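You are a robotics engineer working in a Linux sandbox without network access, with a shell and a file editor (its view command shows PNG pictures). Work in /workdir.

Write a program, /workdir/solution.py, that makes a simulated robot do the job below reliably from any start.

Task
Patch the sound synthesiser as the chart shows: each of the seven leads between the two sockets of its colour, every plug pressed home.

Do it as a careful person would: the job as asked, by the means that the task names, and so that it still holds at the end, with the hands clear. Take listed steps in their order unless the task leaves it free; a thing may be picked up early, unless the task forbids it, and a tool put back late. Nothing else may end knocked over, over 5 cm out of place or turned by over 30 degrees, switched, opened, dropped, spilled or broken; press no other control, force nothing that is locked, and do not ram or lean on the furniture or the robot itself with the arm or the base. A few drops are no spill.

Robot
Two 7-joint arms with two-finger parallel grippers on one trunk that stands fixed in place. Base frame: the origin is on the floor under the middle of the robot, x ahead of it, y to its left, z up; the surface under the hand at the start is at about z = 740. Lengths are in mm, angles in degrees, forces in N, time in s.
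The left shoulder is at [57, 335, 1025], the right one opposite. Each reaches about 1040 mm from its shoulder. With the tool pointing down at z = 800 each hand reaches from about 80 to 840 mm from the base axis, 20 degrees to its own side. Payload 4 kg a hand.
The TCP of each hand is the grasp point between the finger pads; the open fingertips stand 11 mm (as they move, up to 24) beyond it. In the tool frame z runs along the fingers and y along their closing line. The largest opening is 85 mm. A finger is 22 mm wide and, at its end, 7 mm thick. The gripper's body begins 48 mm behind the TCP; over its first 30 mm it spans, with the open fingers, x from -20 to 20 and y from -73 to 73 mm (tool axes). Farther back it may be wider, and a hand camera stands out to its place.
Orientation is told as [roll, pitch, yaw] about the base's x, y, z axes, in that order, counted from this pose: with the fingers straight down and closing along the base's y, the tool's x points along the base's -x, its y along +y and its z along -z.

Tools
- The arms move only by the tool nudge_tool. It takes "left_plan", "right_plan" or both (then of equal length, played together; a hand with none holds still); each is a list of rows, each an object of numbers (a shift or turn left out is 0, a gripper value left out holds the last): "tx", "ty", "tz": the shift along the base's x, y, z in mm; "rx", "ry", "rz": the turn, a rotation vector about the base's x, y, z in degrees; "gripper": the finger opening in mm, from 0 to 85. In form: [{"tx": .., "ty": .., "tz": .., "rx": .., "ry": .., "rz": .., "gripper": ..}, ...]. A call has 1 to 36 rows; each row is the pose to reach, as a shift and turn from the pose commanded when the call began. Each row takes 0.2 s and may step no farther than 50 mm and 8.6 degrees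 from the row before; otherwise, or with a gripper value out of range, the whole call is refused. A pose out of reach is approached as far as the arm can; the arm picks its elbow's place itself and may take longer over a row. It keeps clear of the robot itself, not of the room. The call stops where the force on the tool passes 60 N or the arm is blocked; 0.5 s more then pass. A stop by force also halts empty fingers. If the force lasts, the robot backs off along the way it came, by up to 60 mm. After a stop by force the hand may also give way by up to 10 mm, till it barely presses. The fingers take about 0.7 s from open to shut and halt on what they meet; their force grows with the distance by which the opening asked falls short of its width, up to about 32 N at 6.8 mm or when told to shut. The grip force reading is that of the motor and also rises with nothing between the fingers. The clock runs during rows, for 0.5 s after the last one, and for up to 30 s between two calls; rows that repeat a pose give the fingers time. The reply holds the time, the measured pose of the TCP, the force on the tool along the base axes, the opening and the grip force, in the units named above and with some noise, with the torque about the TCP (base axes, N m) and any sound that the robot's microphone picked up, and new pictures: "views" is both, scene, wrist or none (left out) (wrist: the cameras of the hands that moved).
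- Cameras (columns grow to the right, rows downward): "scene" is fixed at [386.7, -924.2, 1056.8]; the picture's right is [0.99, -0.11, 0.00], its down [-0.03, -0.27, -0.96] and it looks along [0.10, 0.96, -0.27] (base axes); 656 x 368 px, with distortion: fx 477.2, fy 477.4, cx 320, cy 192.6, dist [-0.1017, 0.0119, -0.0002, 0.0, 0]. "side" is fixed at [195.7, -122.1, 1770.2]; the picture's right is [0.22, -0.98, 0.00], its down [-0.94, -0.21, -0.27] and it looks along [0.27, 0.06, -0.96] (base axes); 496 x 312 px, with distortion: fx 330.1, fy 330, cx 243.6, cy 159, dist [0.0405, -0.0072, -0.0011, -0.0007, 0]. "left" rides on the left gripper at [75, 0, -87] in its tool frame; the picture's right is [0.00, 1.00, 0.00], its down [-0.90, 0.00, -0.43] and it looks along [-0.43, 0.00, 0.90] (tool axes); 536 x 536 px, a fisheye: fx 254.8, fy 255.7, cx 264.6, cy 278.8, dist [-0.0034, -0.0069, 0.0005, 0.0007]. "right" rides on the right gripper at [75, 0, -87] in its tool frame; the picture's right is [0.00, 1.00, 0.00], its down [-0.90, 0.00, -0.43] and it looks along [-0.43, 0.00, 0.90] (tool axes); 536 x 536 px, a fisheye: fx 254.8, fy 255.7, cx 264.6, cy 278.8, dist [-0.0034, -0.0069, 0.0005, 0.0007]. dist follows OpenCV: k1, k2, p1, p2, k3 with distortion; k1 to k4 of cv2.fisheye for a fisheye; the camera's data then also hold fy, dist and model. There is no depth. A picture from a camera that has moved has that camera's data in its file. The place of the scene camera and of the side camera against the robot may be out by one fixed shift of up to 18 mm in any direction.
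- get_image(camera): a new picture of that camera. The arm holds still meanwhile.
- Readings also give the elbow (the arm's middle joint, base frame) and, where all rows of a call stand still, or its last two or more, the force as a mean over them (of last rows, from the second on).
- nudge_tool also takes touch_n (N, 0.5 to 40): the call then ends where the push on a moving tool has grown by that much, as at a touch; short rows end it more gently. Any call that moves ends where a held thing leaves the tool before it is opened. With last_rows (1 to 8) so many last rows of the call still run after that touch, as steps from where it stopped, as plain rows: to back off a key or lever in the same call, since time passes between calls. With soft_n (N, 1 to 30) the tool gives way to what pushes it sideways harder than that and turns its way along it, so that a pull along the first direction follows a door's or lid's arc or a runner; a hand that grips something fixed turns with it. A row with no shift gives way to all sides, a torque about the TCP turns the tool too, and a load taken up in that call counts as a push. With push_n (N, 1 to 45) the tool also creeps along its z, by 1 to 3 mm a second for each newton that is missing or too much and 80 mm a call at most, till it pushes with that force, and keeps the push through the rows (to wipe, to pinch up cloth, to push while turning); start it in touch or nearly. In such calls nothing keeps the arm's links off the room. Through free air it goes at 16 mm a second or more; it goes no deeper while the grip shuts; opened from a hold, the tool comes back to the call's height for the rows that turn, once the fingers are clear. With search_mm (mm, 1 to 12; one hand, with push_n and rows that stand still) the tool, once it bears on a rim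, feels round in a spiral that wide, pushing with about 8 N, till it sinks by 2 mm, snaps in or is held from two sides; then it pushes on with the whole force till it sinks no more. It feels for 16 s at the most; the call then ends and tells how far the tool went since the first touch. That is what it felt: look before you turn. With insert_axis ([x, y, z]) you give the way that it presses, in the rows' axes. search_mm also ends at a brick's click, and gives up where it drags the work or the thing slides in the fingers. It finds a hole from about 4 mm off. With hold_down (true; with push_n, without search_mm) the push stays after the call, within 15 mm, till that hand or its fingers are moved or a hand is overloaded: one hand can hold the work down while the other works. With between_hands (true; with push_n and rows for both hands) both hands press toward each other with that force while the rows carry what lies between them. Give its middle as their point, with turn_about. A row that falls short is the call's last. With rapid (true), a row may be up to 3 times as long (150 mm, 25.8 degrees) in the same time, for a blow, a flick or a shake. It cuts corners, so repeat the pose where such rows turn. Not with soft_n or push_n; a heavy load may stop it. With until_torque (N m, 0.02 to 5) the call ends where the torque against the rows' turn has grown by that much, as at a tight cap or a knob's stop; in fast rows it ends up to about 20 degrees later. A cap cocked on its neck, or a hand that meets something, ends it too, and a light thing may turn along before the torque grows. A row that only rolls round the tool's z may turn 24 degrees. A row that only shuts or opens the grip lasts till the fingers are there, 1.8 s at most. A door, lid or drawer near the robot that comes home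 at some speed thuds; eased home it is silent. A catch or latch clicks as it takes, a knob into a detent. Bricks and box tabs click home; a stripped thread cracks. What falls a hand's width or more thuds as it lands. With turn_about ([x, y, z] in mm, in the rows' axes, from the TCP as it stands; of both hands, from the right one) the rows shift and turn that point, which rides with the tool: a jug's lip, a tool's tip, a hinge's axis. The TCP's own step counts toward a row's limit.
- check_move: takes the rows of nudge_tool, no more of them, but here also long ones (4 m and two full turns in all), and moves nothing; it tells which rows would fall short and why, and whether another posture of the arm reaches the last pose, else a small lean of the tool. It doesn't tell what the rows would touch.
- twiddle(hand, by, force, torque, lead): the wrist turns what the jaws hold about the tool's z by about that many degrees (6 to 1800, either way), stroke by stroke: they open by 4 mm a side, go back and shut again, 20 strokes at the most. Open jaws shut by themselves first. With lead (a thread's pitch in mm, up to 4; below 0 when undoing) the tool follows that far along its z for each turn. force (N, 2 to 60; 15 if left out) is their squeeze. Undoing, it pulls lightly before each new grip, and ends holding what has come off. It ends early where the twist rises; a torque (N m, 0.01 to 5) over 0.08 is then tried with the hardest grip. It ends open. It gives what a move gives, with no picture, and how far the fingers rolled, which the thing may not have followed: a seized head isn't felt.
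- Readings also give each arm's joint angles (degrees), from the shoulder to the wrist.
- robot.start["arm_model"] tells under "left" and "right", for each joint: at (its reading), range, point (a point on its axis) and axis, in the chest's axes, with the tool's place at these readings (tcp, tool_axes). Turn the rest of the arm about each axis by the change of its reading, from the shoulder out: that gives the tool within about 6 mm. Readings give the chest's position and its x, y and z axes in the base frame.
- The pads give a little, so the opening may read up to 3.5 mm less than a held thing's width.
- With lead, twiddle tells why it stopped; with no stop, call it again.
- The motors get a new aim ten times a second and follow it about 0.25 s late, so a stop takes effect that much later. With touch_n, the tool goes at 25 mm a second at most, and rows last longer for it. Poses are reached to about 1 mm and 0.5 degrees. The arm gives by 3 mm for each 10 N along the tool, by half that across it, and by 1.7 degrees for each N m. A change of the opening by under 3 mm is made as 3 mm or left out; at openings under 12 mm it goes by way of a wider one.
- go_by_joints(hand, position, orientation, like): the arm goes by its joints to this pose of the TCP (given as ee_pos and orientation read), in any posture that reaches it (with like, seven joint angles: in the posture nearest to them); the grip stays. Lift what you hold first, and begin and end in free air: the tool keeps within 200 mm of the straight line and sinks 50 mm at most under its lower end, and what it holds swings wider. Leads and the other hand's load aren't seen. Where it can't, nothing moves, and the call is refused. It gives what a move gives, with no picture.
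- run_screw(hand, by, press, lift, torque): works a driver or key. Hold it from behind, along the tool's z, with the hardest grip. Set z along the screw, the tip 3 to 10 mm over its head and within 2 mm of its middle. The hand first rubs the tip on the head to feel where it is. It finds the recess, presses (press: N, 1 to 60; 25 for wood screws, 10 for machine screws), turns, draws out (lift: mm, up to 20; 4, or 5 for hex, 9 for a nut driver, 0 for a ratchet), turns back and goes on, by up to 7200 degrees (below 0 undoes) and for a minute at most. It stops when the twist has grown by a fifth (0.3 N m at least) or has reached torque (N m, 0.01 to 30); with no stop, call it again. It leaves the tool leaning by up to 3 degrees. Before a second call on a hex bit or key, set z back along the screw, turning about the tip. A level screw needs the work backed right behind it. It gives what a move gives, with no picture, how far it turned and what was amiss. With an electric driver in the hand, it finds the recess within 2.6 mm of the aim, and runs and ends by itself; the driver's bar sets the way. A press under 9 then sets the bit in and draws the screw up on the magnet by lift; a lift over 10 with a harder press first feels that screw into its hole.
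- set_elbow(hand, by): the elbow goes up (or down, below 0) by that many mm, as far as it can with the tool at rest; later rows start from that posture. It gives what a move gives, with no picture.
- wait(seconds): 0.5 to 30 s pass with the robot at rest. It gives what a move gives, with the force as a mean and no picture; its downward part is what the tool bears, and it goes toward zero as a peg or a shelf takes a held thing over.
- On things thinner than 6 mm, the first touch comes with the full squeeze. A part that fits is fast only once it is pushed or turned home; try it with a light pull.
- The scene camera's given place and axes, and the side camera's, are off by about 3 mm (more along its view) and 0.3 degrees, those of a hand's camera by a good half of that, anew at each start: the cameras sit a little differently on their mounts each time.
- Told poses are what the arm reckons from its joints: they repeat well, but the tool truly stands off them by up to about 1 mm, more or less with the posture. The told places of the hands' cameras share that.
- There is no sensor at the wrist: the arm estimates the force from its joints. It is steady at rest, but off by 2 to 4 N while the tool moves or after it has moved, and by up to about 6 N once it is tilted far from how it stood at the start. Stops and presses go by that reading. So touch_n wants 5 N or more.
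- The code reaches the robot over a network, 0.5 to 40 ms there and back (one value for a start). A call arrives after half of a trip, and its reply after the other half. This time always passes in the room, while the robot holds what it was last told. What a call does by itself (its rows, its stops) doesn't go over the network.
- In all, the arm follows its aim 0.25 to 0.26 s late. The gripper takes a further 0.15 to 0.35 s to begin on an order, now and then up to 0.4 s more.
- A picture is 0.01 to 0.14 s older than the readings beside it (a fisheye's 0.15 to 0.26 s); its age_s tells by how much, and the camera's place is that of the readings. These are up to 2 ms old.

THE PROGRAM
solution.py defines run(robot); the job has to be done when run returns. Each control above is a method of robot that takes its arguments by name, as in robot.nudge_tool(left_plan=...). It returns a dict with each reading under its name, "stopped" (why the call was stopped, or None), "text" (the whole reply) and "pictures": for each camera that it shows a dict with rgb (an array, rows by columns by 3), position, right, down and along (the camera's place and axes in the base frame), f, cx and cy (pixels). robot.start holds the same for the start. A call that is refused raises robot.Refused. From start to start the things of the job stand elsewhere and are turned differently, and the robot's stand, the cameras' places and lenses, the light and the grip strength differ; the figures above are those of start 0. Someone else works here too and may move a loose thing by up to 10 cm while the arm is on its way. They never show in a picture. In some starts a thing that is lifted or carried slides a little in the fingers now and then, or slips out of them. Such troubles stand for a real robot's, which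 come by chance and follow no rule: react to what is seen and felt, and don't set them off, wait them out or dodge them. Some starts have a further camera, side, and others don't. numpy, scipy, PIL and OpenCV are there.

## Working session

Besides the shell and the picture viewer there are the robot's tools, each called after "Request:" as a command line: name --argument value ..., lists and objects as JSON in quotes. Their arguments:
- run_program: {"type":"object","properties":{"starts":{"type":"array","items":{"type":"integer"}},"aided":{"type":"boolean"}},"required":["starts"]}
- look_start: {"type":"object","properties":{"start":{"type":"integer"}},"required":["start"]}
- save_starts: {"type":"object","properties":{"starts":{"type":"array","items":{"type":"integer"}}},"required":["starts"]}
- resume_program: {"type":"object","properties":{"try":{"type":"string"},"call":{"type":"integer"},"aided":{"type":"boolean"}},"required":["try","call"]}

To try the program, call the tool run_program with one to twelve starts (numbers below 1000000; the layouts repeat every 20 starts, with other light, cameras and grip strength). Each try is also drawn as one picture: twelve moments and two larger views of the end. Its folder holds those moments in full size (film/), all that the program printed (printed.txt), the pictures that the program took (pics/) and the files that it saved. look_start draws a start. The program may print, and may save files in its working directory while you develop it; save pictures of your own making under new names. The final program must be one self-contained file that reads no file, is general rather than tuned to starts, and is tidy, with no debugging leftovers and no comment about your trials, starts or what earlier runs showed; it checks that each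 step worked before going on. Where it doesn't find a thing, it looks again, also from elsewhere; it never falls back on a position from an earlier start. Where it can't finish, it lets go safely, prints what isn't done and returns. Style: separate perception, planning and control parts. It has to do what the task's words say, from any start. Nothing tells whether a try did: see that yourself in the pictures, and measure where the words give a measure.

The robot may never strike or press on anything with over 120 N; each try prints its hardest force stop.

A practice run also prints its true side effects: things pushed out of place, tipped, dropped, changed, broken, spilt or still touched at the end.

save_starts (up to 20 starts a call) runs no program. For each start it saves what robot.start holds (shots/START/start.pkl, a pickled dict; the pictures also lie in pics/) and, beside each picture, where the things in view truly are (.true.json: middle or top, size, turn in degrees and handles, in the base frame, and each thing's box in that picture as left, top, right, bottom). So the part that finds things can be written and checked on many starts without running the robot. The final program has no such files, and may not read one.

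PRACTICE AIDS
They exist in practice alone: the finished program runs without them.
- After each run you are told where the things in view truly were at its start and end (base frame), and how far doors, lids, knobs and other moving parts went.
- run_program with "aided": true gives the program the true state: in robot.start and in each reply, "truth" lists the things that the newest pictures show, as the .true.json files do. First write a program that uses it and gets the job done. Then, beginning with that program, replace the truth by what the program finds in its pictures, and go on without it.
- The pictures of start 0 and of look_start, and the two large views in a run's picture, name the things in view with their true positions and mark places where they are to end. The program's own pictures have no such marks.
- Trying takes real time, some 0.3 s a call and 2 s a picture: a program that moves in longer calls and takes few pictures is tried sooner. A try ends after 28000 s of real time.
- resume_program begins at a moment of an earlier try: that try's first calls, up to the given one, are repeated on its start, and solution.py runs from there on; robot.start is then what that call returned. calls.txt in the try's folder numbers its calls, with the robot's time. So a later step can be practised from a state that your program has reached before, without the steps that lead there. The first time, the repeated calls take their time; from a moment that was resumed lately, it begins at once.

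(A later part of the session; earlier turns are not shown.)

```bash
cd /workdir && cat src/f_plan.py
```

```text
# ======================================================================================
# Planning
# ======================================================================================

GRIP_SLANT = 35.0
UPRIGHT_GRIP = Plug(np.array([9.35, 0.0, 32.5]),
                    np.array([np.sin(np.radians(GRIP_SLANT)), 0.0, np.cos(np.radians(GRIP_SLANT))]))
WIDE, HANDOVER_OPENING, SOCKET_OPENING, TABLE_OPENING = 85.0, 44.0, 26.0, 21.0
SAFE_Z, HANG_Z, CARRY_Z, LIFT_Z = 900.0, 875.0, 885.0, 1170.0
HAND_GAP = 45.0


def _gripper_cloud():
    """Points on the outside of the nearly shut gripper and its wrist, in the tool's frame."""
    boxes = [((-11, 11), (14, 21), (24, 8, -6)), ((-14, 14), (20, 41), (-20,)), ((-20, 0, 20), (30, 64), (-48, -78)),
             ((65, 95), (0, 24), (-80, -118)), ((-55,), (0, 35), (-85, -125))]
    points = [(x, side * y, z) for xs, ys, zs in boxes for x in xs for y in ys for z in zs for side in (-1, 1)]
    points += [52.0 * heading(degrees) + z * Z for degrees in range(0, 360, 45) for z in (-130, -190, -250, -310)]
    return np.unique(np.array(points, float), axis=0)


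GRIPPER_CLOUD = _gripper_cloud()


def box_distance(frame, low, high, points):
    """Distance from each point to a box in a frame; below 0 inside it."""
    local = frame.local(points)
    outside = np.maximum(np.asarray(low) - local, local - np.asarray(high))
    return np.linalg.norm(np.maximum(outside, 0.0), axis=-1) + np.minimum(outside.max(axis=-1), 0.0)


@dataclass
class Room:
    """What is known of the things on the table."""
    panel: Pose = None
    chart: Pose = None
    lying: dict = field(default_factory=dict)
    seated: dict = field(default_factory=dict)

    @property
    def table_z(self):
        return self.panel.p[2] - PANEL_HEIGHT

    def socket(self, socket):
        return self.panel.world(socket_place(socket))

    def clearance(self, pose, ignore=None):
        """How far a gripper at this pose stays from the case, the chart and the seated plugs."""
        points = pose.world(GRIPPER_CLOUD)
        gaps = [box_distance(self.panel, (CASE_FRONT, -CASE_HALF_WIDTH, -PANEL_HEIGHT),
                             (CASE_BACK, CASE_HALF_WIDTH, 2.0), points).min()]
        if self.chart:
            gaps.append(box_distance(self.chart, (-CHART_HALF_WIDTH, 0.0, -150.0),
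                                     (CHART_HALF_WIDTH, CHART_LENGTH, 4.0), points).min())
        for socket in self.seated.keys() - {ignore}:
            place = socket_place(socket)
            gaps.append(box_distance(self.panel, place - (5, 5, 0), place + (5, 5, 55), points).min())
        return float(min(gaps))


class Reach:
    """An arm's joints: where it can put its tool, and in which posture."""

    NEAREST = 275.0
    USUAL = np.radians([-30.0, 40.0, -70.0, 90.0, 40.0, 75.0, 120.0])

    def __init__(self, hand, model, chest):
        self.hand, self.side = hand, SIDE[hand]
        self.zero, self.limits = np.radians(model["at"]), np.radians(model["range"])
        self.points, self.axes = np.array(model["point"], float) + chest, unit(model["axis"])
        self.tool = Pose(np.array(model["tcp"], float) + chest, np.array(model["tool_axes"], float).T)
        self.shoulder, elbow, wrist = self.points[[1, 3, 5]]
        self.upper, self.fore = np.linalg.norm(elbow - self.shoulder), np.linalg.norm(wrist - elbow)
        self.wrist = -np.linalg.norm(wrist - self.tool.p) * Z

    def excess(self, pose):
        """How far the wrist of a pose lies out of reach; below 0 within it."""
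        distance = np.linalg.norm(pose.world(self.wrist) - self.shoulder)
        return max(distance - (self.upper + self.fore - 14.0), self.NEAREST - distance)

    def leaned(self, pose, most=40.0):
        """The pose, leaned about the fingertips just enough to come within reach."""
        pivot = pose.world(FINGER_TIP * Z)
        axis = np.cross(Z, self.shoulder - pivot)
        for degrees in sorted(np.arange(-most, most + 1.0, 2.0), key=abs):
            leaning = placing(FINGER_TIP * Z, pivot, turn(axis, degrees) @ pose.R)
            if self.excess(leaning) <= 0.0:
                return leaning
        return pose

    def pushed_out(self, pose):
        """The pose, moved ahead as far as it takes to unfold the arm."""
        while np.linalg.norm(pose.world(self.wrist) - self.shoulder) < self.NEAREST:
            pose = pose.shifted(5.0 * X)
        return pose

    def _chain(self, joints):
        link, points, axes = Pose(np.zeros(3), np.eye(3)), [], []
        for point, axis, R in zip(self.points, self.axes, Rotation.from_rotvec(self.axes * (joints - self.zero)[:, None]).as_matrix()):
            points.append(link.world(point))
            axes.append(link.R @ axis)
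            link = Pose(link.world(point - R @ point), link.R @ R)
        return Pose(link.world(self.tool.p), link.R @ self.tool.R), np.array(points), np.array(axes)

    def _solve(self, joints, pose, elbow=None):
        """Joints for a pose by the least motion, as the robot's own control has it, and the error left."""
        for _ in range(40):
            tool, points, axes = self._chain(joints)
            error = np.r_[(pose.p - tool.p) / 300.0, Rotation.from_matrix(pose.R @ tool.R.T).as_rotvec()]
            slopes = np.r_[np.cross(axes, tool.p - points).T / 300.0, axes.T]
            left = np.linalg.norm(error)
            if elbow is not None:
                error = np.r_[error, (elbow - points[3]) / 600.0]
                slopes = np.r_[slopes, (np.cross(axes, points[3] - points) * (np.arange(7) < 3)[:, None]).T / 600.0]
            if np.linalg.norm(error) < (0.003 if elbow is None else 0.02):
                break
            error *= min(1.0, 0.3 / np.linalg.norm(error))
            for _ in range(2):
                step = np.linalg.solve(slopes.T @ slopes + 0.001 * np.eye(7), slopes.T @ error)
                slopes = slopes * ((joints + step > self.limits[:, 0]) & (joints + step < self.limits[:, 1]))
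            joints = np.clip(joints + step, *self.limits.T)
        return joints, left

    def posture(self, pose, swivel):
        """Joints for a pose with the elbow swung out to the arm's own side by so many degrees."""
        line = pose.world(self.wrist) - self.shoulder
        distance = np.linalg.norm(line)
        along = min((self.upper ** 2 - self.fore ** 2 + distance ** 2) / (2 * distance), self.upper)
        outward = turn(line, -self.side * swivel) @ unit(np.cross(np.cross(line, Z), line))
        joints = self.USUAL.copy()
        joints[6] -= np.radians(self.side * tool_yaw(self.hand, pose.R))
        return self._solve(joints, pose, self.shoulder + along * unit(line) + np.sqrt(self.upper ** 2 - along ** 2) * outward)

    def better_posture(self, joints, poses):
        """A posture at the first pose that follows the others more easily than this one, if that is called for."""
        ease = self._ease(joints, poses)
        if ease > 6.0:
            return None
        postures = [self.posture(poses[0], swivel)[0] for swivel in (45.0, 30.0, 60.0, 75.0)]
        eases = [min(self._ease(posture, poses), 15.0) for posture in postures]
        return postures[int(np.argmax(eases))] if max(eases) > ease + 4.0 else None

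    def _ease(self, joints, poses):
        """How many degrees a posture has to spare, at the worst, as the tool follows these poses."""
        worst = np.inf
        for pose in poses:
            joints, error = self._solve(joints, pose)
            q = np.degrees(joints)
            worst = min(worst, q[1] - 8.0, 150.0 - abs(q[0]), 160.0 - abs(q[2]), q[4] + 25.0, q[5] - 8.0,
                        122.0 - q[5], q[6] + 110.0, 30.0 - 1500.0 * error)
        return worst


def tool_yaw(hand, R):
    """The tool's yaw, within the turn that the hand's last joint can follow."""
    return SIDE[hand] * ((SIDE[hand] * (bearing(R[:, 1]) - 90.0) + 110.0) % 360.0 - 110.0)


def between(hand, start, end, share):
    """A pose on the way between two, yawing the way round that the wrist allows."""
    first, last = tool_yaw(hand, start.R), tool_yaw(hand, end.R)
    level = Pose(start.p, turn(Z, -first) @ start.R).blend(Pose(end.p, turn(Z, -last) @ end.R), share)
    return Pose(level.p, turn(Z, first + share * (last - first)) @ level.R)


def patch_order(patch):
    """The colours in an order that fills each column from the back, away from the hand."""
    left, order = dict(patch), []

    def hindered(colour):
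        return sum(column == other_column and row > other_row for column, row in left[colour]
                   for other, sockets in left.items() if other != colour for other_column, other_row in sockets)

    while left:
        order.append(min(left, key=hindered))
        del left[order[-1]]
    return order


def park_pose(hand, busy=None):
    """Where an idle hand waits, well to its own side of the pose at which the other is busy."""
    out = max(300.0, SIDE[hand] * busy.p[1] + 280.0) if busy else 300.0
    return Pose(np.array([430.0, SIDE[hand] * out, 980.0]), attitude(0.0, -10.0))


def survey_poses(room, hand):
    """Poses from which the hand's camera looks down on its half of the table."""
    side, middle = SIDE[hand], room.panel.p
    places = [(-10.0, 290.0, 200.0), (-80.0, 110.0, 190.0), (110.0, 330.0, 230.0), (-90.0, 400.0, 220.0)]
    return [Pose(middle + (x, side * y, z), TOOL_DOWN) for x, y, z in places]


def chart_view(room, hand, attempt):
    side = SIDE[hand]
    return Pose(room.panel.world((-40.0 - 20.0 * attempt, side * 50.0 * attempt, 290.0 + 10.0 * attempt)),
                attitude(bearing(room.panel.R[:, 0]) - side * 8.0 * attempt, -40.0))


@dataclass
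class Pick:
    hand: str
    plug: Plug
    pose: Pose
    merit: float


def table_grasps(room, reach, hand, plug):
    """Grasps from above on a lying plug's barrel, with their merits."""
    side = SIDE[hand]
    for half_turn in (0.0, 180.0):
        yaw = (side * bearing(plug.axis) + half_turn + 35.0) % 360.0 - 35.0
        if yaw > 215.0:
            continue
        pose = placing((FINGER_TIP - 4.0) * Z, plug.at(14.0), attitude(side * yaw, 0.0))
        pose = reach.leaned(pose, most=20.0)
        tips = pose.world([(x, y, FINGER_TIP) for x in (-11.0, 11.0) for y in (-12.0, 12.0)])
        pose = pose.shifted((room.table_z + 1.0 - tips[:, 2].min()) * Z)
        room_to_spare = min(room.clearance(pose.backed(back)) for back in (0.0, 40.0, 80.0))
        if reach.excess(pose) <= 2.0 and room_to_spare > 2.0:
            backwards = plug.axis @ pose.R[:, 0] < 0.0
            yield pose, (min(room_to_spare, 20.0) - 0.6 * angle_between(pose.R[:, 2], -Z) - 0.02 * abs(yaw - 60.0)
                         - 20.0 * backwards)


def choose_pick(room, reaches, plugs, penalties, hands=HANDS, turned_like=None):
    """The best grasp on any of these plugs; None if there is none."""
    picks = [Pick(hand, plug, pose, merit - penalty - 0.1 * max(0.0, -SIDE[hand] * plug.middle[1] + 40.0))
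             for plug, penalty in zip(plugs, penalties) for hand in hands
             for pose, merit in table_grasps(room, reaches[hand], hand, plug)
             if turned_like is None or pose.gap(turned_like)[1] < 25.0]
    return max(picks, key=lambda choice: choice.merit, default=None)


def look_down_pose(room, reach, hand, grasp):
    """A pose that has the camera over a grasp's plug and its neighbours."""
    for ahead in (45.0, 20.0, 0.0, -30.0):
        pose = reach.leaned(grasp.backed(130.0).shifted(ahead * heading(tool_yaw(hand, grasp.R))))
        if room.clearance(pose) > 25.0:
            break
    return pose


def lifting_poses(room, reach, start):
    """Poses that lift a lead straight up till it hangs free, drawing in where the arm's reach ends."""
    poses = []
    for z in (start.p[2] + 110.0, 1010.0, LIFT_Z):
        pose = Pose(np.r_[start.p[:2], z], start.R)
        while reach.excess(reach.leaned(pose, 24.0)) > 0.0 and pose.p[0] > 450.0:
            pose = pose.shifted(-10.0 * X)
        poses.append(reach.leaned(pose))
    return poses


def laying_poses(room, reach, grip):
    """Poses that lay a hanging lead out straight on the table, beside the synthesiser's front corner."""
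    yaw = bearing(room.panel.R[:, 0])
    near, far = (room.panel.world((x, reach.side * 265.0, -PANEL_HEIGHT)) for x in (-110.0, 70.0))
    return [reach.leaned(placing(grip.middle, place, attitude(yaw, 0.0)))
            for place in (far + 400.0 * Z, far + 330.0 * Z, (near + far) / 2 + 230.0 * Z, near + 30.0 * Z)]


def on_barrel(width):
    """Whether fingers that shut to this width have a plug's barrel between them."""
    return 9.5 < width < 12.8


def moved_along_sight(grip, camera, tool, depth):
    """A held plug, moved along the camera's line of sight so far that its tip is that much higher."""
    sight = unit(grip.tip - camera)
    return Plug(grip.shoulder + sight * np.clip(depth / (tool.R @ sight)[2], -10.0, 10.0), grip.axis)


def upright(grip, shoulder, yaw):
    """The tool pose that has a held plug's shoulder at a place, with its pin straight down."""
    return placing(grip.shoulder, shoulder, attitude(yaw, -float(np.clip(grip_slant(grip), 15.0, 50.0))))


def fit_to_insert(grip):
    """Whether a plug held like this can go home before the pads meet the panel, and is held firmly."""
    corner = np.array([FINGER_HALF_WIDTH, 0.0, FINGER_TIP])
    barrel = np.array([grip.at(behind) for behind in np.arange(0.5, BARREL, 1.0)])
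    in_pads = ((np.abs(barrel[:, 0]) < FINGER_HALF_WIDTH) & (barrel[:, 2] < FINGER_TIP)).sum()
    return 22.0 < grip_slant(grip) < 48.0 and (grip.shoulder - corner) @ grip.axis > 2.0 and in_pads >= 8


def hang_spot(room, receiver):
    """Where a free plug should hang for a hand, so that bare table lies behind it in the pictures."""
    return np.array([np.clip(room.panel.p[0] - 90.0, 400.0, 480.0),
                     np.clip(room.panel.p[1] - SIDE[receiver] * 170.0, -290.0, 290.0), HANG_Z])


def hang_pose(holder, grip, spot):
    """The holder's pose that lets the middle of the lead's free plug hang at a spot."""
    R = attitude(-SIDE[holder] * 50.0, -15.0)
    cord = -R @ grip.axis
    hanging = 35.0 * unit(cord * [1.0, 1.0, 0.0]) - (CORD_LENGTH + 5.0 - 45.0 * ((1.0 + cord[2]) / 2) ** 3) * Z
    return placing(grip.at(BARREL + RELIEF), spot + (BARREL / 2 + RELIEF) * Z - hanging, R)


def release_pose(hand, grip, spot):
    """Where a hand lets go of a plug that is to hang at a spot: the cord nearly straight, for it keeps its bends."""
    R = attitude(-SIDE[hand] * 45.0, -float(np.clip(grip_slant(grip), 10.0, 58.0)))
    cord = -R @ grip.axis
    slack = 22.0 + 50.0 * ((1.0 - cord[2]) / 2)
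    return placing(grip.middle, spot - 35.0 * cord * [1.0, 1.0, 0.0] + slack * Z, R)


def side_look(receiver, middle, attempt):
    """A pose for the first look at a hanging plug, well off the way the hand will come."""
    way = heading(-SIDE[receiver] * (78.0 - 7.0 * attempt))
    return upright(UPRIGHT_GRIP, middle - (100.0 + 15.0 * attempt) * way + (38.0 + 20.0 * attempt) * Z, -SIDE[receiver] * 58.0)


def front_look(receiver, middle, attempt):
    """A pose for the second look at a hanging plug, from where the hand will come."""
    yaw = -SIDE[receiver] * (24.0 - 8.0 * attempt)
    return upright(UPRIGHT_GRIP, middle - (72.0 + 10.0 * attempt) * heading(yaw) + (32.0 + 15.0 * attempt) * Z, yaw)


def air_grasp(reach, plug, holder):
    """The tool pose that takes a hanging plug nearly in the upright grip, clear of the holder's pose."""
    def grasp(swing, roll_share, steepest):
        yaw = -reach.side * swing
        roll = np.degrees(np.arctan2(plug.axis @ heading(yaw + 90.0), -plug.axis[2]))
        followed = roll_share * np.clip(roll, -25.0, 25.0)
        R = turn(heading(yaw), followed) @ attitude(yaw, -GRIP_SLANT)
        lean = grip_slant(plug.seen_from(Pose(plug.middle, R))) - GRIP_SLANT
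        pitched = np.clip(lean, -30.0, steepest)
        pose = placing(UPRIGHT_GRIP.middle, plug.middle, R @ turn(Y, pitched))
        return pose, (0.5 * abs(roll - followed) + 0.7 * abs(lean - pitched) + 3.0 * max(abs(lean - pitched) - 9.0, 0.0)
                      + 0.1 * abs(swing - 30.0) + 0.2 * max(pitched - 8.0, 0.0)
                      + max(HAND_GAP - hand_gap(pose, holder), 0.0) + max(reach.excess(pose), 0.0))

    options = itertools.product(np.arange(-6.0, 61.0, 6.0), (1.0, 0.5, 0.0), (16.0, 11.0, 6.0))
    return min((grasp(*option) for option in options), key=lambda choice: choice[1])[0]


def socket_yaw(room, reach, grip, socket):
    """The yaw from which a hand reaches a socket and best keeps off the plugs around it."""
    yaws = bearing(room.panel.R[:, 0]) - reach.side * np.arange(-36.0, 37.0, 6.0)

    def merit(yaw):
        pose = upright(grip, room.socket(socket), yaw)
        return (min(room.clearance(pose.shifted(20.0 * Z), socket), 12.0) - 0.1 * abs(yaw + reach.side * 18.0)
                - 0.3 * max(reach.excess(pose), 0.0))

    return max(yaws, key=merit)


def waiting_pose(room, reach, grip, socket, yaw):
    """Where a hand holds its plug while the other, at this yaw, works at a socket."""
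    away = np.clip(-reach.side * yaw + 45.0, 25.0, 70.0)
    place = room.socket(socket) + (-10.0, reach.side * 185.0, 0.0)
    return reach.pushed_out(upright(grip, np.r_[place[:2], CARRY_Z], -reach.side * away))


def inspection_pose(room, hand):
    yaw = bearing(room.panel.R[:, 0]) - SIDE[hand] * 20.0
    return Pose(room.panel.world((-60.0, SIDE[hand] * 105.0, 150.0)), attitude(yaw, -22.0))


def _way_round(room, reach, hand, start, end):
    """Three poses to pass through between two others, over the seated plugs and clear of the chart."""
    def lifted(pose):
        return pose if pose.p[2] >= SAFE_Z else reach.leaned(pose.shifted((SAFE_Z - pose.p[2]) * Z))

    if np.linalg.norm((end.p - start.p)[:2]) < 15.0:
        return start, between(hand, start, end, 0.5), end
    wanted = min(15.0, room.clearance(lifted(start)) - 2.0, room.clearance(lifted(end)) - 2.0)
    stops = [lifted(start), lifted(end)]
    for back in (0.0, 60.0, 120.0, 180.0):
        corner = between(hand, *stops, 0.5)
        corner = Pose(np.array([corner.p[0] - back, corner.p[1], corner.p[2]]), corner.R)
        way = [between(hand, a, b, share) for a, b in ((stops[0], corner), (corner, stops[1])) for share in (0.2, 0.4, 0.6, 0.8, 1.0)]
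        if min(room.clearance(pose) for pose in way) >= wanted:
            break
    return stops[0], corner, stops[1]


def hand_gap(left, right):
    return float(np.linalg.norm(left.world(GRIPPER_CLOUD)[:, None] - right.world(GRIPPER_CLOUD), axis=2).min())


def _stretched(legs, grips):
    """The legs, spread sideways so that a cord between the hands doesn't slacken and hook on a gripper."""
    def chord(poses):
        left, right = (poses[hand].world(grips[hand].at(BARREL + RELIEF + 25.0)) for hand in HANDS)
        return left - right

    def spread(poses):
        x, y, z = chord(poses)
        lacking = np.sqrt(least ** 2 - x ** 2 - z ** 2) - y if np.linalg.norm((x, y, z)) < least - 1.0 else 0.0
        return {hand: pose.shifted(SIDE[hand] * lacking / 2 * Y) for hand, pose in poses.items()}

    least = min(205.0, max(np.linalg.norm(chord(legs[0])), np.linalg.norm(chord(legs[-1]))))
    return legs[:1] + [spread(poses) for poses in legs[1:-1]] + legs[-1:]


def route(room, reaches, starts, ends, grips):
    """Legs that take the hands to their ends, clear of the room and of each other."""
    def passing(shares):
        return [{hand: between(hand, a[hand], b[hand], share) for hand in HANDS} for a, b in (legs[:2], legs[1:]) for share in shares]

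    ways = {hand: _way_round(room, reaches[hand], hand, starts[hand], ends[hand]) if hand in ends else (starts[hand],) * 3
            for hand in HANDS}
    legs = [{hand: ways[hand][k] for hand in HANDS} for k in range(3)]
    wanted = min(60.0, hand_gap(**legs[0]) - 2.0, hand_gap(**legs[2]) - 2.0)
    if min(hand_gap(**poses) for poses in passing((0.25, 0.5, 0.75, 1.0))) < wanted:
        spread = max(0.0, 215.0 - (legs[1]["left"].p[1] - legs[1]["right"].p[1])) / len(ends)
        legs[1] = {hand: pose.shifted(SIDE[hand] * spread * Y * (hand in ends)) for hand, pose in legs[1].items()}
    if len(grips) == len(ends) == 2:
        legs = _stretched(legs[:1] + passing((0.3, 0.65, 1.0)), grips)
    return [{hand: leg[hand] for hand in ends} for leg in legs] + [ends]


def eased(steps, ramp=6):
    """Steps along the same way that gather and lose speed over about one swing of a hanging lead."""
    places = np.convolve(np.ones(len(steps) - 1), np.ones(ramp) / ramp).cumsum() if len(steps) > 1 else [0.0]
    indices = [min(int(place), max(len(steps) - 2, 0)) for place in places]
    return [{hand: between(hand, pose, steps[min(k + 1, len(steps) - 1)][hand], place - k) for hand, pose in steps[k].items()}
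            for k, place in zip(indices, places)]
```

```bash
cd /workdir && cat src/g_control.py; cat dev/debug.py dev/two.py
```

```text
# ======================================================================================
# Control
# ======================================================================================

ROW_MM, ROW_DEGREES, MOST_ROWS = 46.0, 8.0, 34
ARM_GIVE = 0.45


class Setback(Exception):
    """A step didn't work; the job takes stock and goes on from there."""


class Arms:
    """Both arms with their grippers and cameras."""

    def __init__(self, robot):
        self.robot, self.state = robot, robot.start
        self.mounts = dict.fromkeys(HANDS, CAMERA_IN_TOOL)

    def pose(self, hand):
        turned = Rotation.from_euler("xyz", self.state[hand + "_orientation"], degrees=True).as_matrix()
        return Pose(np.array(self.state[hand + "_ee_pos"], float), turned @ TOOL_DOWN)

    def poses(self):
        return {hand: self.pose(hand) for hand in HANDS}

    def joints(self, hand):
        return np.radians(self.state[hand + "_joint angles"])

    def width(self, hand):
        return float(self.state[hand + "_width"])

    def lift_force(self, hand):
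        return float(self.state[hand + "_contact_force"][2])

    def view(self, hand, picture):
        return View(picture, self.pose(hand), self.width(hand), self.mounts[hand])

    def look(self, hand):
        return self.view(hand, self.robot.get_image(camera=hand)["pictures"][hand])

    def wait(self, seconds):
        self.state = self.robot.wait(seconds=seconds)

    def _nudge(self, plans, **options):
        try:
            self.state = self.robot.nudge_tool(**{hand + "_plan": rows for hand, rows in plans.items()}, **options)
        except self.robot.Refused as refusal:
            raise Setback(f"a move was refused: {refusal}") from refusal
        return self.state

    def _rows(self, hand, poses, opening):
        start, rows = self.pose(hand), []
        for pose in poses:
            spin = Rotation.from_matrix(pose.R @ start.R.T).as_rotvec(degrees=True)
            rows.append(dict(zip(("tx", "ty", "tz", "rx", "ry", "rz"), map(float, np.r_[pose.p - start.p, spin]))))
            if opening is not None:
                rows[-1]["gripper"] = opening
        return rows

    def steps(self, legs, step=ROW_MM):
        """The poses of the moving hands, row by row."""
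        now = {hand: self.pose(hand) for hand in HANDS if any(hand in leg for leg in legs)}
        steps = []
        for leg in legs:
            goal, size = {**now, **leg}, 0.0
            for hand in now:
                way = [between(hand, now[hand], goal[hand], share) for share in np.linspace(0.0, 1.0, 5)]
                distance, angle = np.max([a.gap(b) for a, b in zip(way, way[1:])], axis=0)
                size = max(size, 4 * distance / step, 4 * angle / ROW_DEGREES)
            count = int(np.ceil(size - 1e-6))
            steps += [{hand: between(hand, now[hand], goal[hand], (k + 1) / count) for hand in now} for k in range(count)]
            now = goal
        return steps or [now]

    def move(self, legs, openings=None, step=ROW_MM, rest=0, touch=None, gently=False):
        """Take the hands through the legs' poses. Gives whether a touch ended the move."""
        steps = self.steps(legs, step)
        if gently:
            steps = eased([{hand: self.pose(hand) for hand in steps[0]}] + steps)
        steps += steps[-1:] * rest
        options = {} if touch is None else {"touch_n": touch}
        while steps:
            starts = self.poses()
            batch = list(itertools.takewhile(lambda poses: all(starts[hand].gap(pose)[1] < 165.0 for hand, pose in poses.items()),
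                                             steps[:MOST_ROWS]))
            steps = steps[len(batch):]
            reply = self._nudge({hand: self._rows(hand, [poses[hand] for poses in batch], (openings or {}).get(hand))
                                 for hand in batch[0]}, **options)
            if reply["stopped"] and touch is not None:
                return True
            if reply["stopped"]:
                raise Setback(reply["stopped"])
            for hand, pose in batch[-1].items():
                distance, angle = self.pose(hand).gap(pose)
                if touch is None and (distance > 20.0 or angle > 5.0):
                    raise Setback(f"the {hand} hand fell short by {distance:.0f} mm and {angle:.0f} degrees")
        return False

    def take_posture(self, hand, joints):
        """Bring the arm into another posture for the pose that it has."""
        try:
            self.state = self.robot.go_by_joints(hand=hand, position=self.state[hand + "_ee_pos"],
                                                 orientation=self.state[hand + "_orientation"], like=np.degrees(joints).tolist())
        except self.robot.Refused as refusal:
            print(f"The {hand} arm keeps its posture: {refusal}")

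    def settle(self, hand, pose, tolerance=0.5):
        """Bring a hand to a nearby pose as closely as the arm allows."""
        for _ in range(3):
            self.move([{hand: pose}], step=12.0)
            if np.linalg.norm((self.pose(hand).p - pose.p)[:2]) < tolerance:
                break

    def grip(self, hand, opening):
        self._nudge({hand: [{"gripper": opening}]})
        return self.width(hand)

    def press(self, hand, force, search=None):
        """Push straight down, then take the load off again. Gives the pose reached and whether it snapped."""
        options = {"search_mm": search} if search else {}
        reply = self._nudge({hand: [{}] * (3 if search else 10)}, push_n=force, insert_axis=[0.0, 0.0, -1.0], **options)
        reached, snapped = self.pose(hand), "snap" in str(reply.get("heard"))
        if self.lift_force(hand) > 6.0:
            self._nudge({hand: [{"tz": ARM_GIVE * self.lift_force(hand)}]})
        return reached, snapped


# ---- development only ----
import pickle as _pk, functools as _ft, traceback as _tb
np.set_printoptions(precision=1,suppress=True,linewidth=200)
_LOG=[]; _S={}
class _Proxy:
    def __init__(s,r): s.r=r; s.start=r.start; s.Refused=r.Refused; _LOG.append(('start',{},r.start)); _S['o']=r.start
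    def __getattr__(s,n):
        f=getattr(s.r,n)
        def g(**k):
            o=f(**k); _LOG.append((n,k,o))
            if 'truth' in o: _S['truth']=o['truth']
            if 'left_ee_pos' in o:
                _S['o']=o
                if o.get('heard') or (o['stopped'] and 'as much as was asked' not in o['stopped']): _p('  !',o.get('heard'),(o['stopped'] or '')[:150])
            return o
        return g
_TF=[]
def _p(*a): _TF.append(' '.join(map(str,(f"[{len(_LOG)-1}|{_S['o']['time']:.0f}]",)+a)))
_print=print
def print(*a): _p('>>',*a); _print(f"[{len(_LOG)-1}]",*[str(x)[:110] if 'Traceback' not in str(x) else x for x in a])
def _tr(colour,pt):
    t=[x for x in _S.get('truth',[]) if x['name']==colour+' plug']
    if not t: return ''
    x=min(t,key=lambda x:np.linalg.norm(np.array(x['centre'])-pt)); return f"err {pt-np.array(x['centre'])} tilt {x['tilt']}/{x['yaw']:.0f}"
def _wrapfn(name,show):
    f=globals()[name]
    def g(*a,**k):
        r=f(*a,**k); _p('  ',name,show(r,*a,**k)); return r
    globals()[name]=g
_wrapfn('hanging_plug',lambda r,views,c,around,reach:r and f"{len(views)} {r.score:.2f} off {r.shoulder-around} tilt {angle_between(r.axis,-Z):.0f} "+_tr(c,r.at(10)))
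_wrapfn('held_plug',lambda r,own,c,g,other=None:f"{'2' if other else '1'} {r.score:.2f} {g.shoulder} {grip_slant(g):.1f} -> {r.shoulder} {grip_slant(r):.1f} tilt {angle_between(own.tool.R@r.axis,-Z):.1f} "+_tr(c,own.tool.world(r.at(10))))
_wrapfn('standing_plug',lambda r,v,c,p,s:f"{c} {s} h {r[0]} m {r[1]:.2f}")
_wrapfn('read_chart',lambda r,*a:f"{r} {a[1].p}")
def _wrapm(cls,name,show=None):
    f=getattr(cls,name)
    def g(s,*a,**k):
        if not show: _p(name,*[x for x in a if isinstance(x,(str,tuple,list))])
        r=f(s,*a,**k)
        if show: _p('  ',name,show(s,r,*a,**k))
        return r
    setattr(cls,name,g)
_wrapfn('air_grasp',lambda r,reach,plug,holder:f"gap {hand_gap(r,holder):.0f} rpy {Rotation.from_matrix(r.R@TOOL_DOWN.T).as_euler('xyz',degrees=True).round()}")
for _n in 'survey pick_up hand_over put_down plug_in unplug inspect face_socket'.split(): _wrapm(Job,_n)
_wrapm(Job,'close_on',lambda s,r,h,p:f"{h} w {s.arms.width(h)} f {s.arms.state[h+'_grasp_force']} {s.grips[h].shoulder} {grip_slant(s.grips[h]):.0f} at {p.middle}")
def _aim(s,r,c,h,so): _S['mouth']=r; return f"{r-s.room.socket(so)} viewfit {_S['pv'].world(socket_place(so))-r}"
_pi=Job.panel_in
def _pin(s,v): _S['pv']=_pi(s,v); return _S['pv']
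Job.panel_in=_pin
_wrapm(Job,'aim',_aim)
def _ent(s,r,c,h,so,yaw):
    t=s.arms.pose(h); d=(t.p-r[0].p)@turn(Z,yaw); _S['level']=r[0]; return f"fwd/left/z {d} F {s.arms.state[h+'_contact_force']} search {r[1]} "+_tr(c,t.world(s.grips[h].at(10)))
_wrapm(Job,'enter',_ent)
_wrapm(Arms,'press',lambda s,r,h,f,search=None:f"{f} {r[0].p-_S['level'].p} {r[1]}")
_wrapm(Arms,'take_posture',lambda s,r,h,j:f"{h} {np.degrees(s.joints(h)).round().astype(int)}")
_run=run
def run(robot):
    try: _run(_Proxy(robot))
    except Exception: print(_tb.format_exc())
    finally:
        for n,k,o in _LOG:
            for p in o.get('pictures',{}).values(): p['rgb']=cv2.imencode('.png',np.asarray(p['rgb']))[1]
        open('trace.txt','w').write('\n'.join(_TF)+'\n')
        _pk.dump(_LOG,open('log.pkl','wb'))
_po=patch_order
def patch_order(p): return _po(p)[:2]
def _do(self):
    self.find_synthesiser(); self.study_chart(); self.survey(list(self.patch))
    for c in patch_order(self.patch): self.patch_lead(c)
    self.inspect()
Job.do=_do
MOST_STEPS=9
```

```bash
cd /workdir && cat src/h_job.py
```

```text
# ======================================================================================
# The job
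# ======================================================================================

MOST_STEPS, ROUNDS = 16, 3
HOME_HEIGHT = 2.5
ENTERED = 5.0
STILL = 0.7


class Job:
    """Takes stock of hands and sockets, and does the next thing that a lead needs."""

    def __init__(self, robot):
        self.arms, self.room = Arms(robot), Room()
        chest = np.array(robot.start["chest position"], float)
        self.reaches = {hand: Reach(hand, robot.start["arm_model"][hand], chest) for hand in HANDS}
        self.patch, self.colour = {}, None
        self.grips = {}  # the plug in each holding hand, in the tool's frame; the older grip first
        self.makeshift = set()  # hands whose grip won't do for a socket

    def go(self, ends, then=(), **options):
        """Take the hands to their ends through free air, in postures that can follow the way."""
        arms = self.arms
        legs = route(self.room, self.reaches, arms.poses(), ends, self.grips) + list(then)
        steps = arms.steps(legs)[len(arms.steps(legs[:1])) - 1:]
        for hand in ends:
            posture = self.reaches[hand].better_posture(arms.joints(hand), [step[hand] for step in steps])
            if posture is not None:
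                arms.move(legs[:1])
                arms.take_posture(hand, posture)
        arms.move(legs, **options)

    # ---- Looking round ----

    def find_synthesiser(self):
        arms = self.arms
        pictures = {hand: arms.robot.start["pictures"][hand] for hand in HANDS}
        for hand in HANDS:
            arms.mounts[hand] = camera_mount([arms.view(hand, pictures[hand])])
        views = [arms.view(hand, pictures[hand]) for hand in HANDS]
        for x in (480.0, 600.0, 400.0, None):
            panel, quality = max((find_panel(view, (520.0, -50.0), 220.0, np.arange(-40.0, 41.0, 2.5)) for view in views),
                                 key=lambda fit: fit[1])
            if quality > 0.6:
                self.room.panel = panel
                return
            if x is not None:
                arms.move([{hand: Pose(np.array([x, SIDE[hand] * 150.0, 1040.0]), TOOL_DOWN) for hand in HANDS}], rest=1)
                views = [arms.look(hand) for hand in HANDS]
        raise Setback("the synthesiser wasn't found")

    def panel_in(self, view):
        """The panel as a view has it; the room follows if the synthesiser has been moved."""
        known = self.room.panel
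        panel, quality = fit_panel(view, known)
        if quality < 0.6:
            panel, quality = find_panel(view, known.p, 120.0, bearing(known.R[:, 0]) + np.arange(-20.0, 21.0, 2.5))
        if quality < 0.6:
            raise Setback("the panel isn't to be seen")
        if known.gap(panel)[0] > 4.0 or known.gap(panel)[1] > 1.5:
            self.room.panel = panel_pose(panel.p[0], panel.p[1], known.p[2], bearing(panel.R[:, 0]))
        return panel

    def study_chart(self):
        for attempt in range(5):
            hand = HANDS[attempt % 2]
            self.go({hand: chart_view(self.room, hand, attempt), OTHER[hand]: park_pose(OTHER[hand])}, rest=1)
            view = self.arms.look(hand)
            chart = find_chart(view, self.room.panel)
            patch = read_chart(view, chart)
            if patch:
                self.room.chart, self.patch = chart, patch
                return
        raise Setback("the chart couldn't be read")

    def survey(self, colours):
        """Look over the table, from more places if need be, till these leads are found."""
        room = self.room
        room.lying.update({colour: [] for colour in colours})
        for poses in zip(*[survey_poses(room, hand) for hand in HANDS]):
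            self.go({hand: self.reaches[hand].leaned(pose) for hand, pose in zip(HANDS, poses)},
                    openings=dict.fromkeys(HANDS, WIDE), rest=1)
            for view in map(self.arms.look, HANDS):
                for colour in colours:
                    found = lying_plugs(view, colour, view.position, 320.0)[:2]
                    if sum(plug.score for plug in found) > sum(plug.score for plug in room.lying[colour]):
                        room.lying[colour] = found
            if all(room.lying[colour] for colour in colours):
                return

    # ---- Taking plugs ----

    def close_on(self, hand, plug):
        """Shut the fingers on a plug, or open them again and report that it isn't there."""
        opening = self.arms.width(hand)
        width = self.arms.grip(hand, 0.0)
        if not on_barrel(width):
            self.arms.grip(hand, opening)
            self.arms.move([{hand: self.arms.pose(hand).backed(70.0)}])
            raise Setback(f"the {hand} fingers shut to {width:.1f} mm, not on a plug")
        held = plug.seen_from(self.arms.pose(hand))
        self.grips[hand] = Plug(held.shoulder * [1.0, 0.0, 1.0], unit(held.axis * [1.0, 0.0, 1.0]))

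    def forget_grip(self, hand):
        del self.grips[hand]
        self.makeshift.discard(hand)

    def let_go(self, hand, opening, back):
        self.arms.grip(hand, opening)
        self.forget_grip(hand)
        self.arms.move([{hand: self.arms.pose(hand).backed(back)}], step=25.0, rest=1)

    def pick_up(self):
        """Take one of a lying lead's plugs from above and lift the lead off the table."""
        arms, room, colour = self.arms, self.room, self.colour
        if not room.lying.get(colour):
            self.survey([colour])
        plugs = room.lying.pop(colour)
        choice = choose_pick(room, self.reaches, plugs, [0.0] * len(plugs))
        if not choice:
            raise Setback("no plug of the lead lies within reach")
        hand, reach = choice.hand, self.reaches[choice.hand]
        self.go({hand: look_down_pose(room, reach, hand, choice.pose), OTHER[hand]: park_pose(OTHER[hand], choice.pose)},
                openings={hand: WIDE}, rest=1)
        view = arms.look(hand)
        plugs = lying_plugs(view, colour, choice.plug.middle, 170.0)[:2]
        choice = choose_pick(room, self.reaches, plugs, [200.0 * clutter_beside(view, colour, plug) for plug in plugs], [hand])
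        if not choice:
            raise Setback("the lead isn't where it was")
        self.go({hand: reach.leaned(choice.pose.backed(SAFE_Z - choice.pose.p[2]))}, [{hand: choice.pose.backed(40.0)}],
                openings={hand: TABLE_OPENING}, rest=1)
        plugs = lying_plugs(arms.look(hand), colour, choice.plug.middle, 16.0, GLIMPSE_MATCH)[:1]
        choice = choose_pick(room, self.reaches, plugs, [0.0], [hand], arms.pose(hand))
        if not choice:
            raise Setback("the plug isn't where it was")
        arms.move([{hand: choice.pose.backed(13.0)}], step=15.0)
        arms.move([{hand: choice.pose}], step=3.0, touch=9.0)
        if arms.pose(hand).p[2] > choice.pose.p[2] + 4.0:
            arms.move([{hand: choice.pose.backed(60.0)}])
            raise Setback("the fingers came down on something")
        self.close_on(hand, choice.plug)
        arms.move([{hand: pose} for pose in lifting_poses(room, reach, choice.pose)], step=34.0)

    def present(self, holder):
        """Let the lead hang from one hand; the other lets go of any plug. Gives where the free plug should hang."""
        receiver = OTHER[holder]
        spot = hang_spot(self.room, receiver)
        ends = {holder: hang_pose(holder, self.grips[holder], spot)}
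        if receiver in self.grips:
            self.go({**ends, receiver: release_pose(receiver, self.grips[receiver], spot)})
            self.let_go(receiver, WIDE, 60.0)
        self.go({**ends, receiver: side_look(receiver, spot, 0)}, openings={receiver: WIDE}, rest=8, gently=True)
        return spot

    def watch(self, hand, spot):
        """A view of the plug that hangs near a spot, taken once it has stopped swinging, and that plug."""
        misses = 0
        for _ in range(12):
            earlier = self.arms.look(hand)
            self.arms.wait(0.5)
            view = self.arms.look(hand)
            plug = hanging_plug([view], self.colour, spot)
            if plug and swing([earlier, view], self.colour, plug) < STILL:
                break
            misses += plug is None
            if misses == 2:
                break
            self.arms.wait(2.0)
        return view, plug

    def find_hanging(self, hand, spot):
        """The hanging plug, from a look at its side and one from the front; None if it isn't found."""
        for attempt in range(3):
            if attempt:
                self.arms.move([{hand: front_look(hand, spot, 4)}, {hand: side_look(hand, spot, attempt)}], rest=1)
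            aside, plug = self.watch(hand, spot)
            if plug:
                self.arms.move([{hand: front_look(hand, plug.middle, attempt)}], rest=1)
                plug = hanging_plug([aside, self.arms.look(hand)], self.colour, spot)
            if plug:
                return plug
        return None

    def hand_over(self, holder):
        """Let the other hand take the plug that hangs from this one."""
        arms, receiver = self.arms, OTHER[holder]
        plug = self.find_hanging(receiver, self.present(holder))
        if not plug:
            self.put_down()
            raise Setback("no plug was found hanging from the lead")
        grasp = air_grasp(self.reaches[receiver], plug, arms.pose(holder))
        arms.move([{receiver: grasp.backed(55.0)}, {receiver: grasp}], openings={receiver: HANDOVER_OPENING}, step=18.0)
        self.close_on(receiver, plug)

    def put_down(self):
        """Let go of the lead: on the table beside the synthesiser, unless it is plugged in at one end."""
        for hand in list(self.grips)[::-1]:
            if len(self.grips) == 1 and not self.filled():
                above, *down = laying_poses(self.room, self.reaches[hand], self.grips[hand])
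                self.go({hand: above, OTHER[hand]: park_pose(OTHER[hand])}, [{hand: pose} for pose in down])
            self.let_go(hand, HANDOVER_OPENING, 80.0)

    # ---- At the sockets ----

    def aside(self, hand, socket, yaw):
        """Where a hand waits while the other works at a socket."""
        if hand in self.grips:
            return {hand: waiting_pose(self.room, self.reaches[hand], self.grips[hand], socket, yaw)}
        return {hand: park_pose(hand)}

    def aim(self, hand, socket):
        """Look past the held plug at its socket. Gives the socket's place as this hand's camera has it."""
        view = self.arms.look(hand)
        panel = self.panel_in(view)
        grip = held_plug(view, self.colour, self.grips[hand])
        if grip.score < HELD_MATCH or not fit_to_insert(grip):
            self.makeshift.add(hand)
            raise Setback("the plug has shifted in the fingers")
        self.grips[hand] = grip
        return panel.world(socket_place(socket))

    def enter(self, hand, socket, yaw):
        """Feel the pin into its socket. A pin that lands on the panel shows where the tip truly is."""
        arms = self.arms
        for attempts_left in (3, 2, 1, 0):
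            mouth = self.aim(hand, socket)
            grip = self.grips[hand]
            level = upright(grip, mouth + PIN * Z, yaw)
            arms.settle(hand, level.shifted(4.0 * Z))
            arms.move([{hand: arms.pose(hand).shifted(-15.3 * Z)}], step=1.7, touch=10.0)
            tool = arms.pose(hand)
            depth = level.p[2] - tool.p[2]
            if depth > ENTERED:
                return True
            if attempts_left:
                self.grips[hand] = moved_along_sight(grip, arms.mounts[hand], tool, depth)
                arms.move([{hand: tool.shifted(7.0 * Z)}], rest=1)
        return tool.p[2] - arms.press(hand, 18.0, search=5.0)[0].p[2] > ENTERED

    def plug_in(self, hand, socket):
        """Put the plug that a hand holds into a socket and press it home."""
        arms, room = self.arms, self.room
        yaw = socket_yaw(room, self.reaches[hand], self.grips[hand], socket)
        hover = upright(self.grips[hand], room.socket(socket) + (PIN + 7.0) * Z, yaw)
        self.go({hand: hover, **self.aside(OTHER[hand], socket, yaw)}, rest=1)
        if not self.enter(hand, socket, yaw):
            self.makeshift.add(hand)
            arms.move([{hand: hover}])
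            raise Setback("the pin didn't go into its socket")
        room.seated[socket] = self.colour
        snapped = arms.press(hand, 22.0)[1]
        self.let_go(hand, SOCKET_OPENING, 50.0)
        self.see_home(hand, socket, snapped)

    def see_home(self, hand, socket, pressed):
        """From just behind a socket: check that its plug is home, or take it afresh and press it again."""
        for force in (23.0, 26.0, 30.0, None):
            height = self.plug_height(hand, socket)
            if height < HOME_HEIGHT and pressed:
                return
            if force:
                self.take_standing(hand, socket, height)
                self.arms.press(hand, force)
                self.let_go(hand, SOCKET_OPENING, 50.0)
                pressed = True
        raise Setback("a plug doesn't go home")

    def plug_height(self, hand, socket):
        view = self.arms.look(hand)
        height, match = standing_plug(view, self.room.seated[socket], self.panel_in(view), socket)
        if match < SEATED_MATCH:
            del self.room.seated[socket]
            raise Setback("a plug isn't in its socket")
        return height

    def face_socket(self, hand, socket):
        """Bring an empty hand to just behind the plug in a socket."""
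        yaw = socket_yaw(self.room, self.reaches[hand], UPRIGHT_GRIP, socket)
        grasp = upright(UPRIGHT_GRIP, self.room.socket(socket), yaw)
        self.go({hand: grasp.backed(100.0), **self.aside(OTHER[hand], socket, yaw)}, [{hand: grasp.backed(50.0)}],
                openings={hand: SOCKET_OPENING}, rest=1)

    def take_standing(self, hand, socket, height):
        plug = Plug(self.room.socket(socket) + height * Z, -Z)
        grasp = upright(UPRIGHT_GRIP, plug.shoulder, tool_yaw(hand, self.arms.pose(hand).R))
        self.arms.move([{hand: grasp.backed(20.0)}], step=15.0)
        self.arms.move([{hand: grasp}], step=4.0, touch=12.0)
        self.close_on(hand, plug)

    def unplug(self, hand, socket):
        """Pull a plug out again, so that the lead can be taken afresh."""
        self.face_socket(hand, socket)
        self.take_standing(hand, socket, self.plug_height(hand, socket))
        del self.room.seated[socket]
        pose = self.arms.pose(hand)
        self.arms.move([{hand: pose.shifted(30.0 * Z)}], step=8.0)
        way = [pose.shifted(80.0 * Z)] if len(self.grips) == 2 else lifting_poses(self.room, self.reaches[hand], pose)
        self.arms.move([{hand: pose} for pose in way], step=25.0)

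    # ---- Lead by lead ----

    def take_stock(self):
        """Note plugs that have slipped out of the fingers, or so far that only the cord is held."""
        for hand in list(self.grips):
            if self.arms.width(hand) < 2.0:
                self.forget_grip(hand)
            elif not on_barrel(self.arms.width(hand)):
                self.makeshift.add(hand)

    def sockets(self):
        """The lead's socket for each hand."""
        return dict(zip(HANDS, sorted(self.patch[self.colour])))

    def filled(self):
        """The hands whose socket has the lead's plug in it."""
        return [hand for hand, socket in self.sockets().items() if socket in self.room.seated]

    def next_step(self):
        """Do the one thing that the lead needs next."""
        self.take_stock()
        sockets, filled, holders = self.sockets(), self.filled(), list(self.grips)
        ready = [hand for hand in holders if hand not in self.makeshift and fit_to_insert(self.grips[hand])]
        if len(ready) + len(filled) == 2:
            self.plug_in(ready[0], sockets[ready[0]])
        elif filled:
            self.unplug(OTHER[holders[0]] if holders else filled[0], sockets[filled[0]])
        elif holders:
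            self.hand_over((ready or holders)[0])
        else:
            self.pick_up()

    def patched(self, colour):
        return all(socket in self.room.seated for socket in self.patch[colour])

    def patch_lead(self, colour):
        self.colour = colour
        for _ in range(MOST_STEPS):
            if self.patched(colour):
                return
            try:
                self.next_step()
            except Setback as setback:
                print(f"{colour} lead: {setback}")
        self.take_stock()
        self.put_down()

    def inspect(self):
        """Look at every plug again. Gives whether all are still in and home."""
        room = self.room
        self.go({hand: inspection_pose(room, hand) for hand in HANDS}, openings=dict.fromkeys(HANDS, WIDE), rest=1)
        views = [(view, self.panel_in(view)) for view in map(self.arms.look, HANDS)]
        all_home = True
        for socket, colour in list(room.seated.items()):
            height, match = max((standing_plug(view, colour, panel, socket) for view, panel in views), key=lambda fit: fit[1])
            if match < SEATED_MATCH or height >= HOME_HEIGHT:
                hand = "left" if socket_place(socket)[1] > 0 else "right"
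                try:
                    self.face_socket(hand, socket)
                    self.see_home(hand, socket, True)
                except Setback as setback:
                    print(f"{colour} lead: {setback}")
                    all_home = False
        return all_home

    def do(self):
        self.find_synthesiser()
        self.study_chart()
        self.survey(list(self.patch))
        for _ in range(ROUNDS):
            for colour in patch_order(self.patch):
                self.patch_lead(colour)
            if self.inspect() and all(map(self.patched, self.patch)):
                return

    def finish(self):
        if self.room.panel:
            self.take_stock()
            self.put_down()
            self.go({hand: park_pose(hand) for hand in HANDS})


def run(robot):
    job = Job(robot)
    for stage in (job.do, job.finish):
        try:
            stage()
        except Setback as setback:
            print(f"Stopped: {setback}")
    missing = [colour for colour in TINTS if colour not in job.patch or not job.patched(colour)]
    print("Not patched: " + ", ".join(missing) if missing else "All seven leads are patched.")
```

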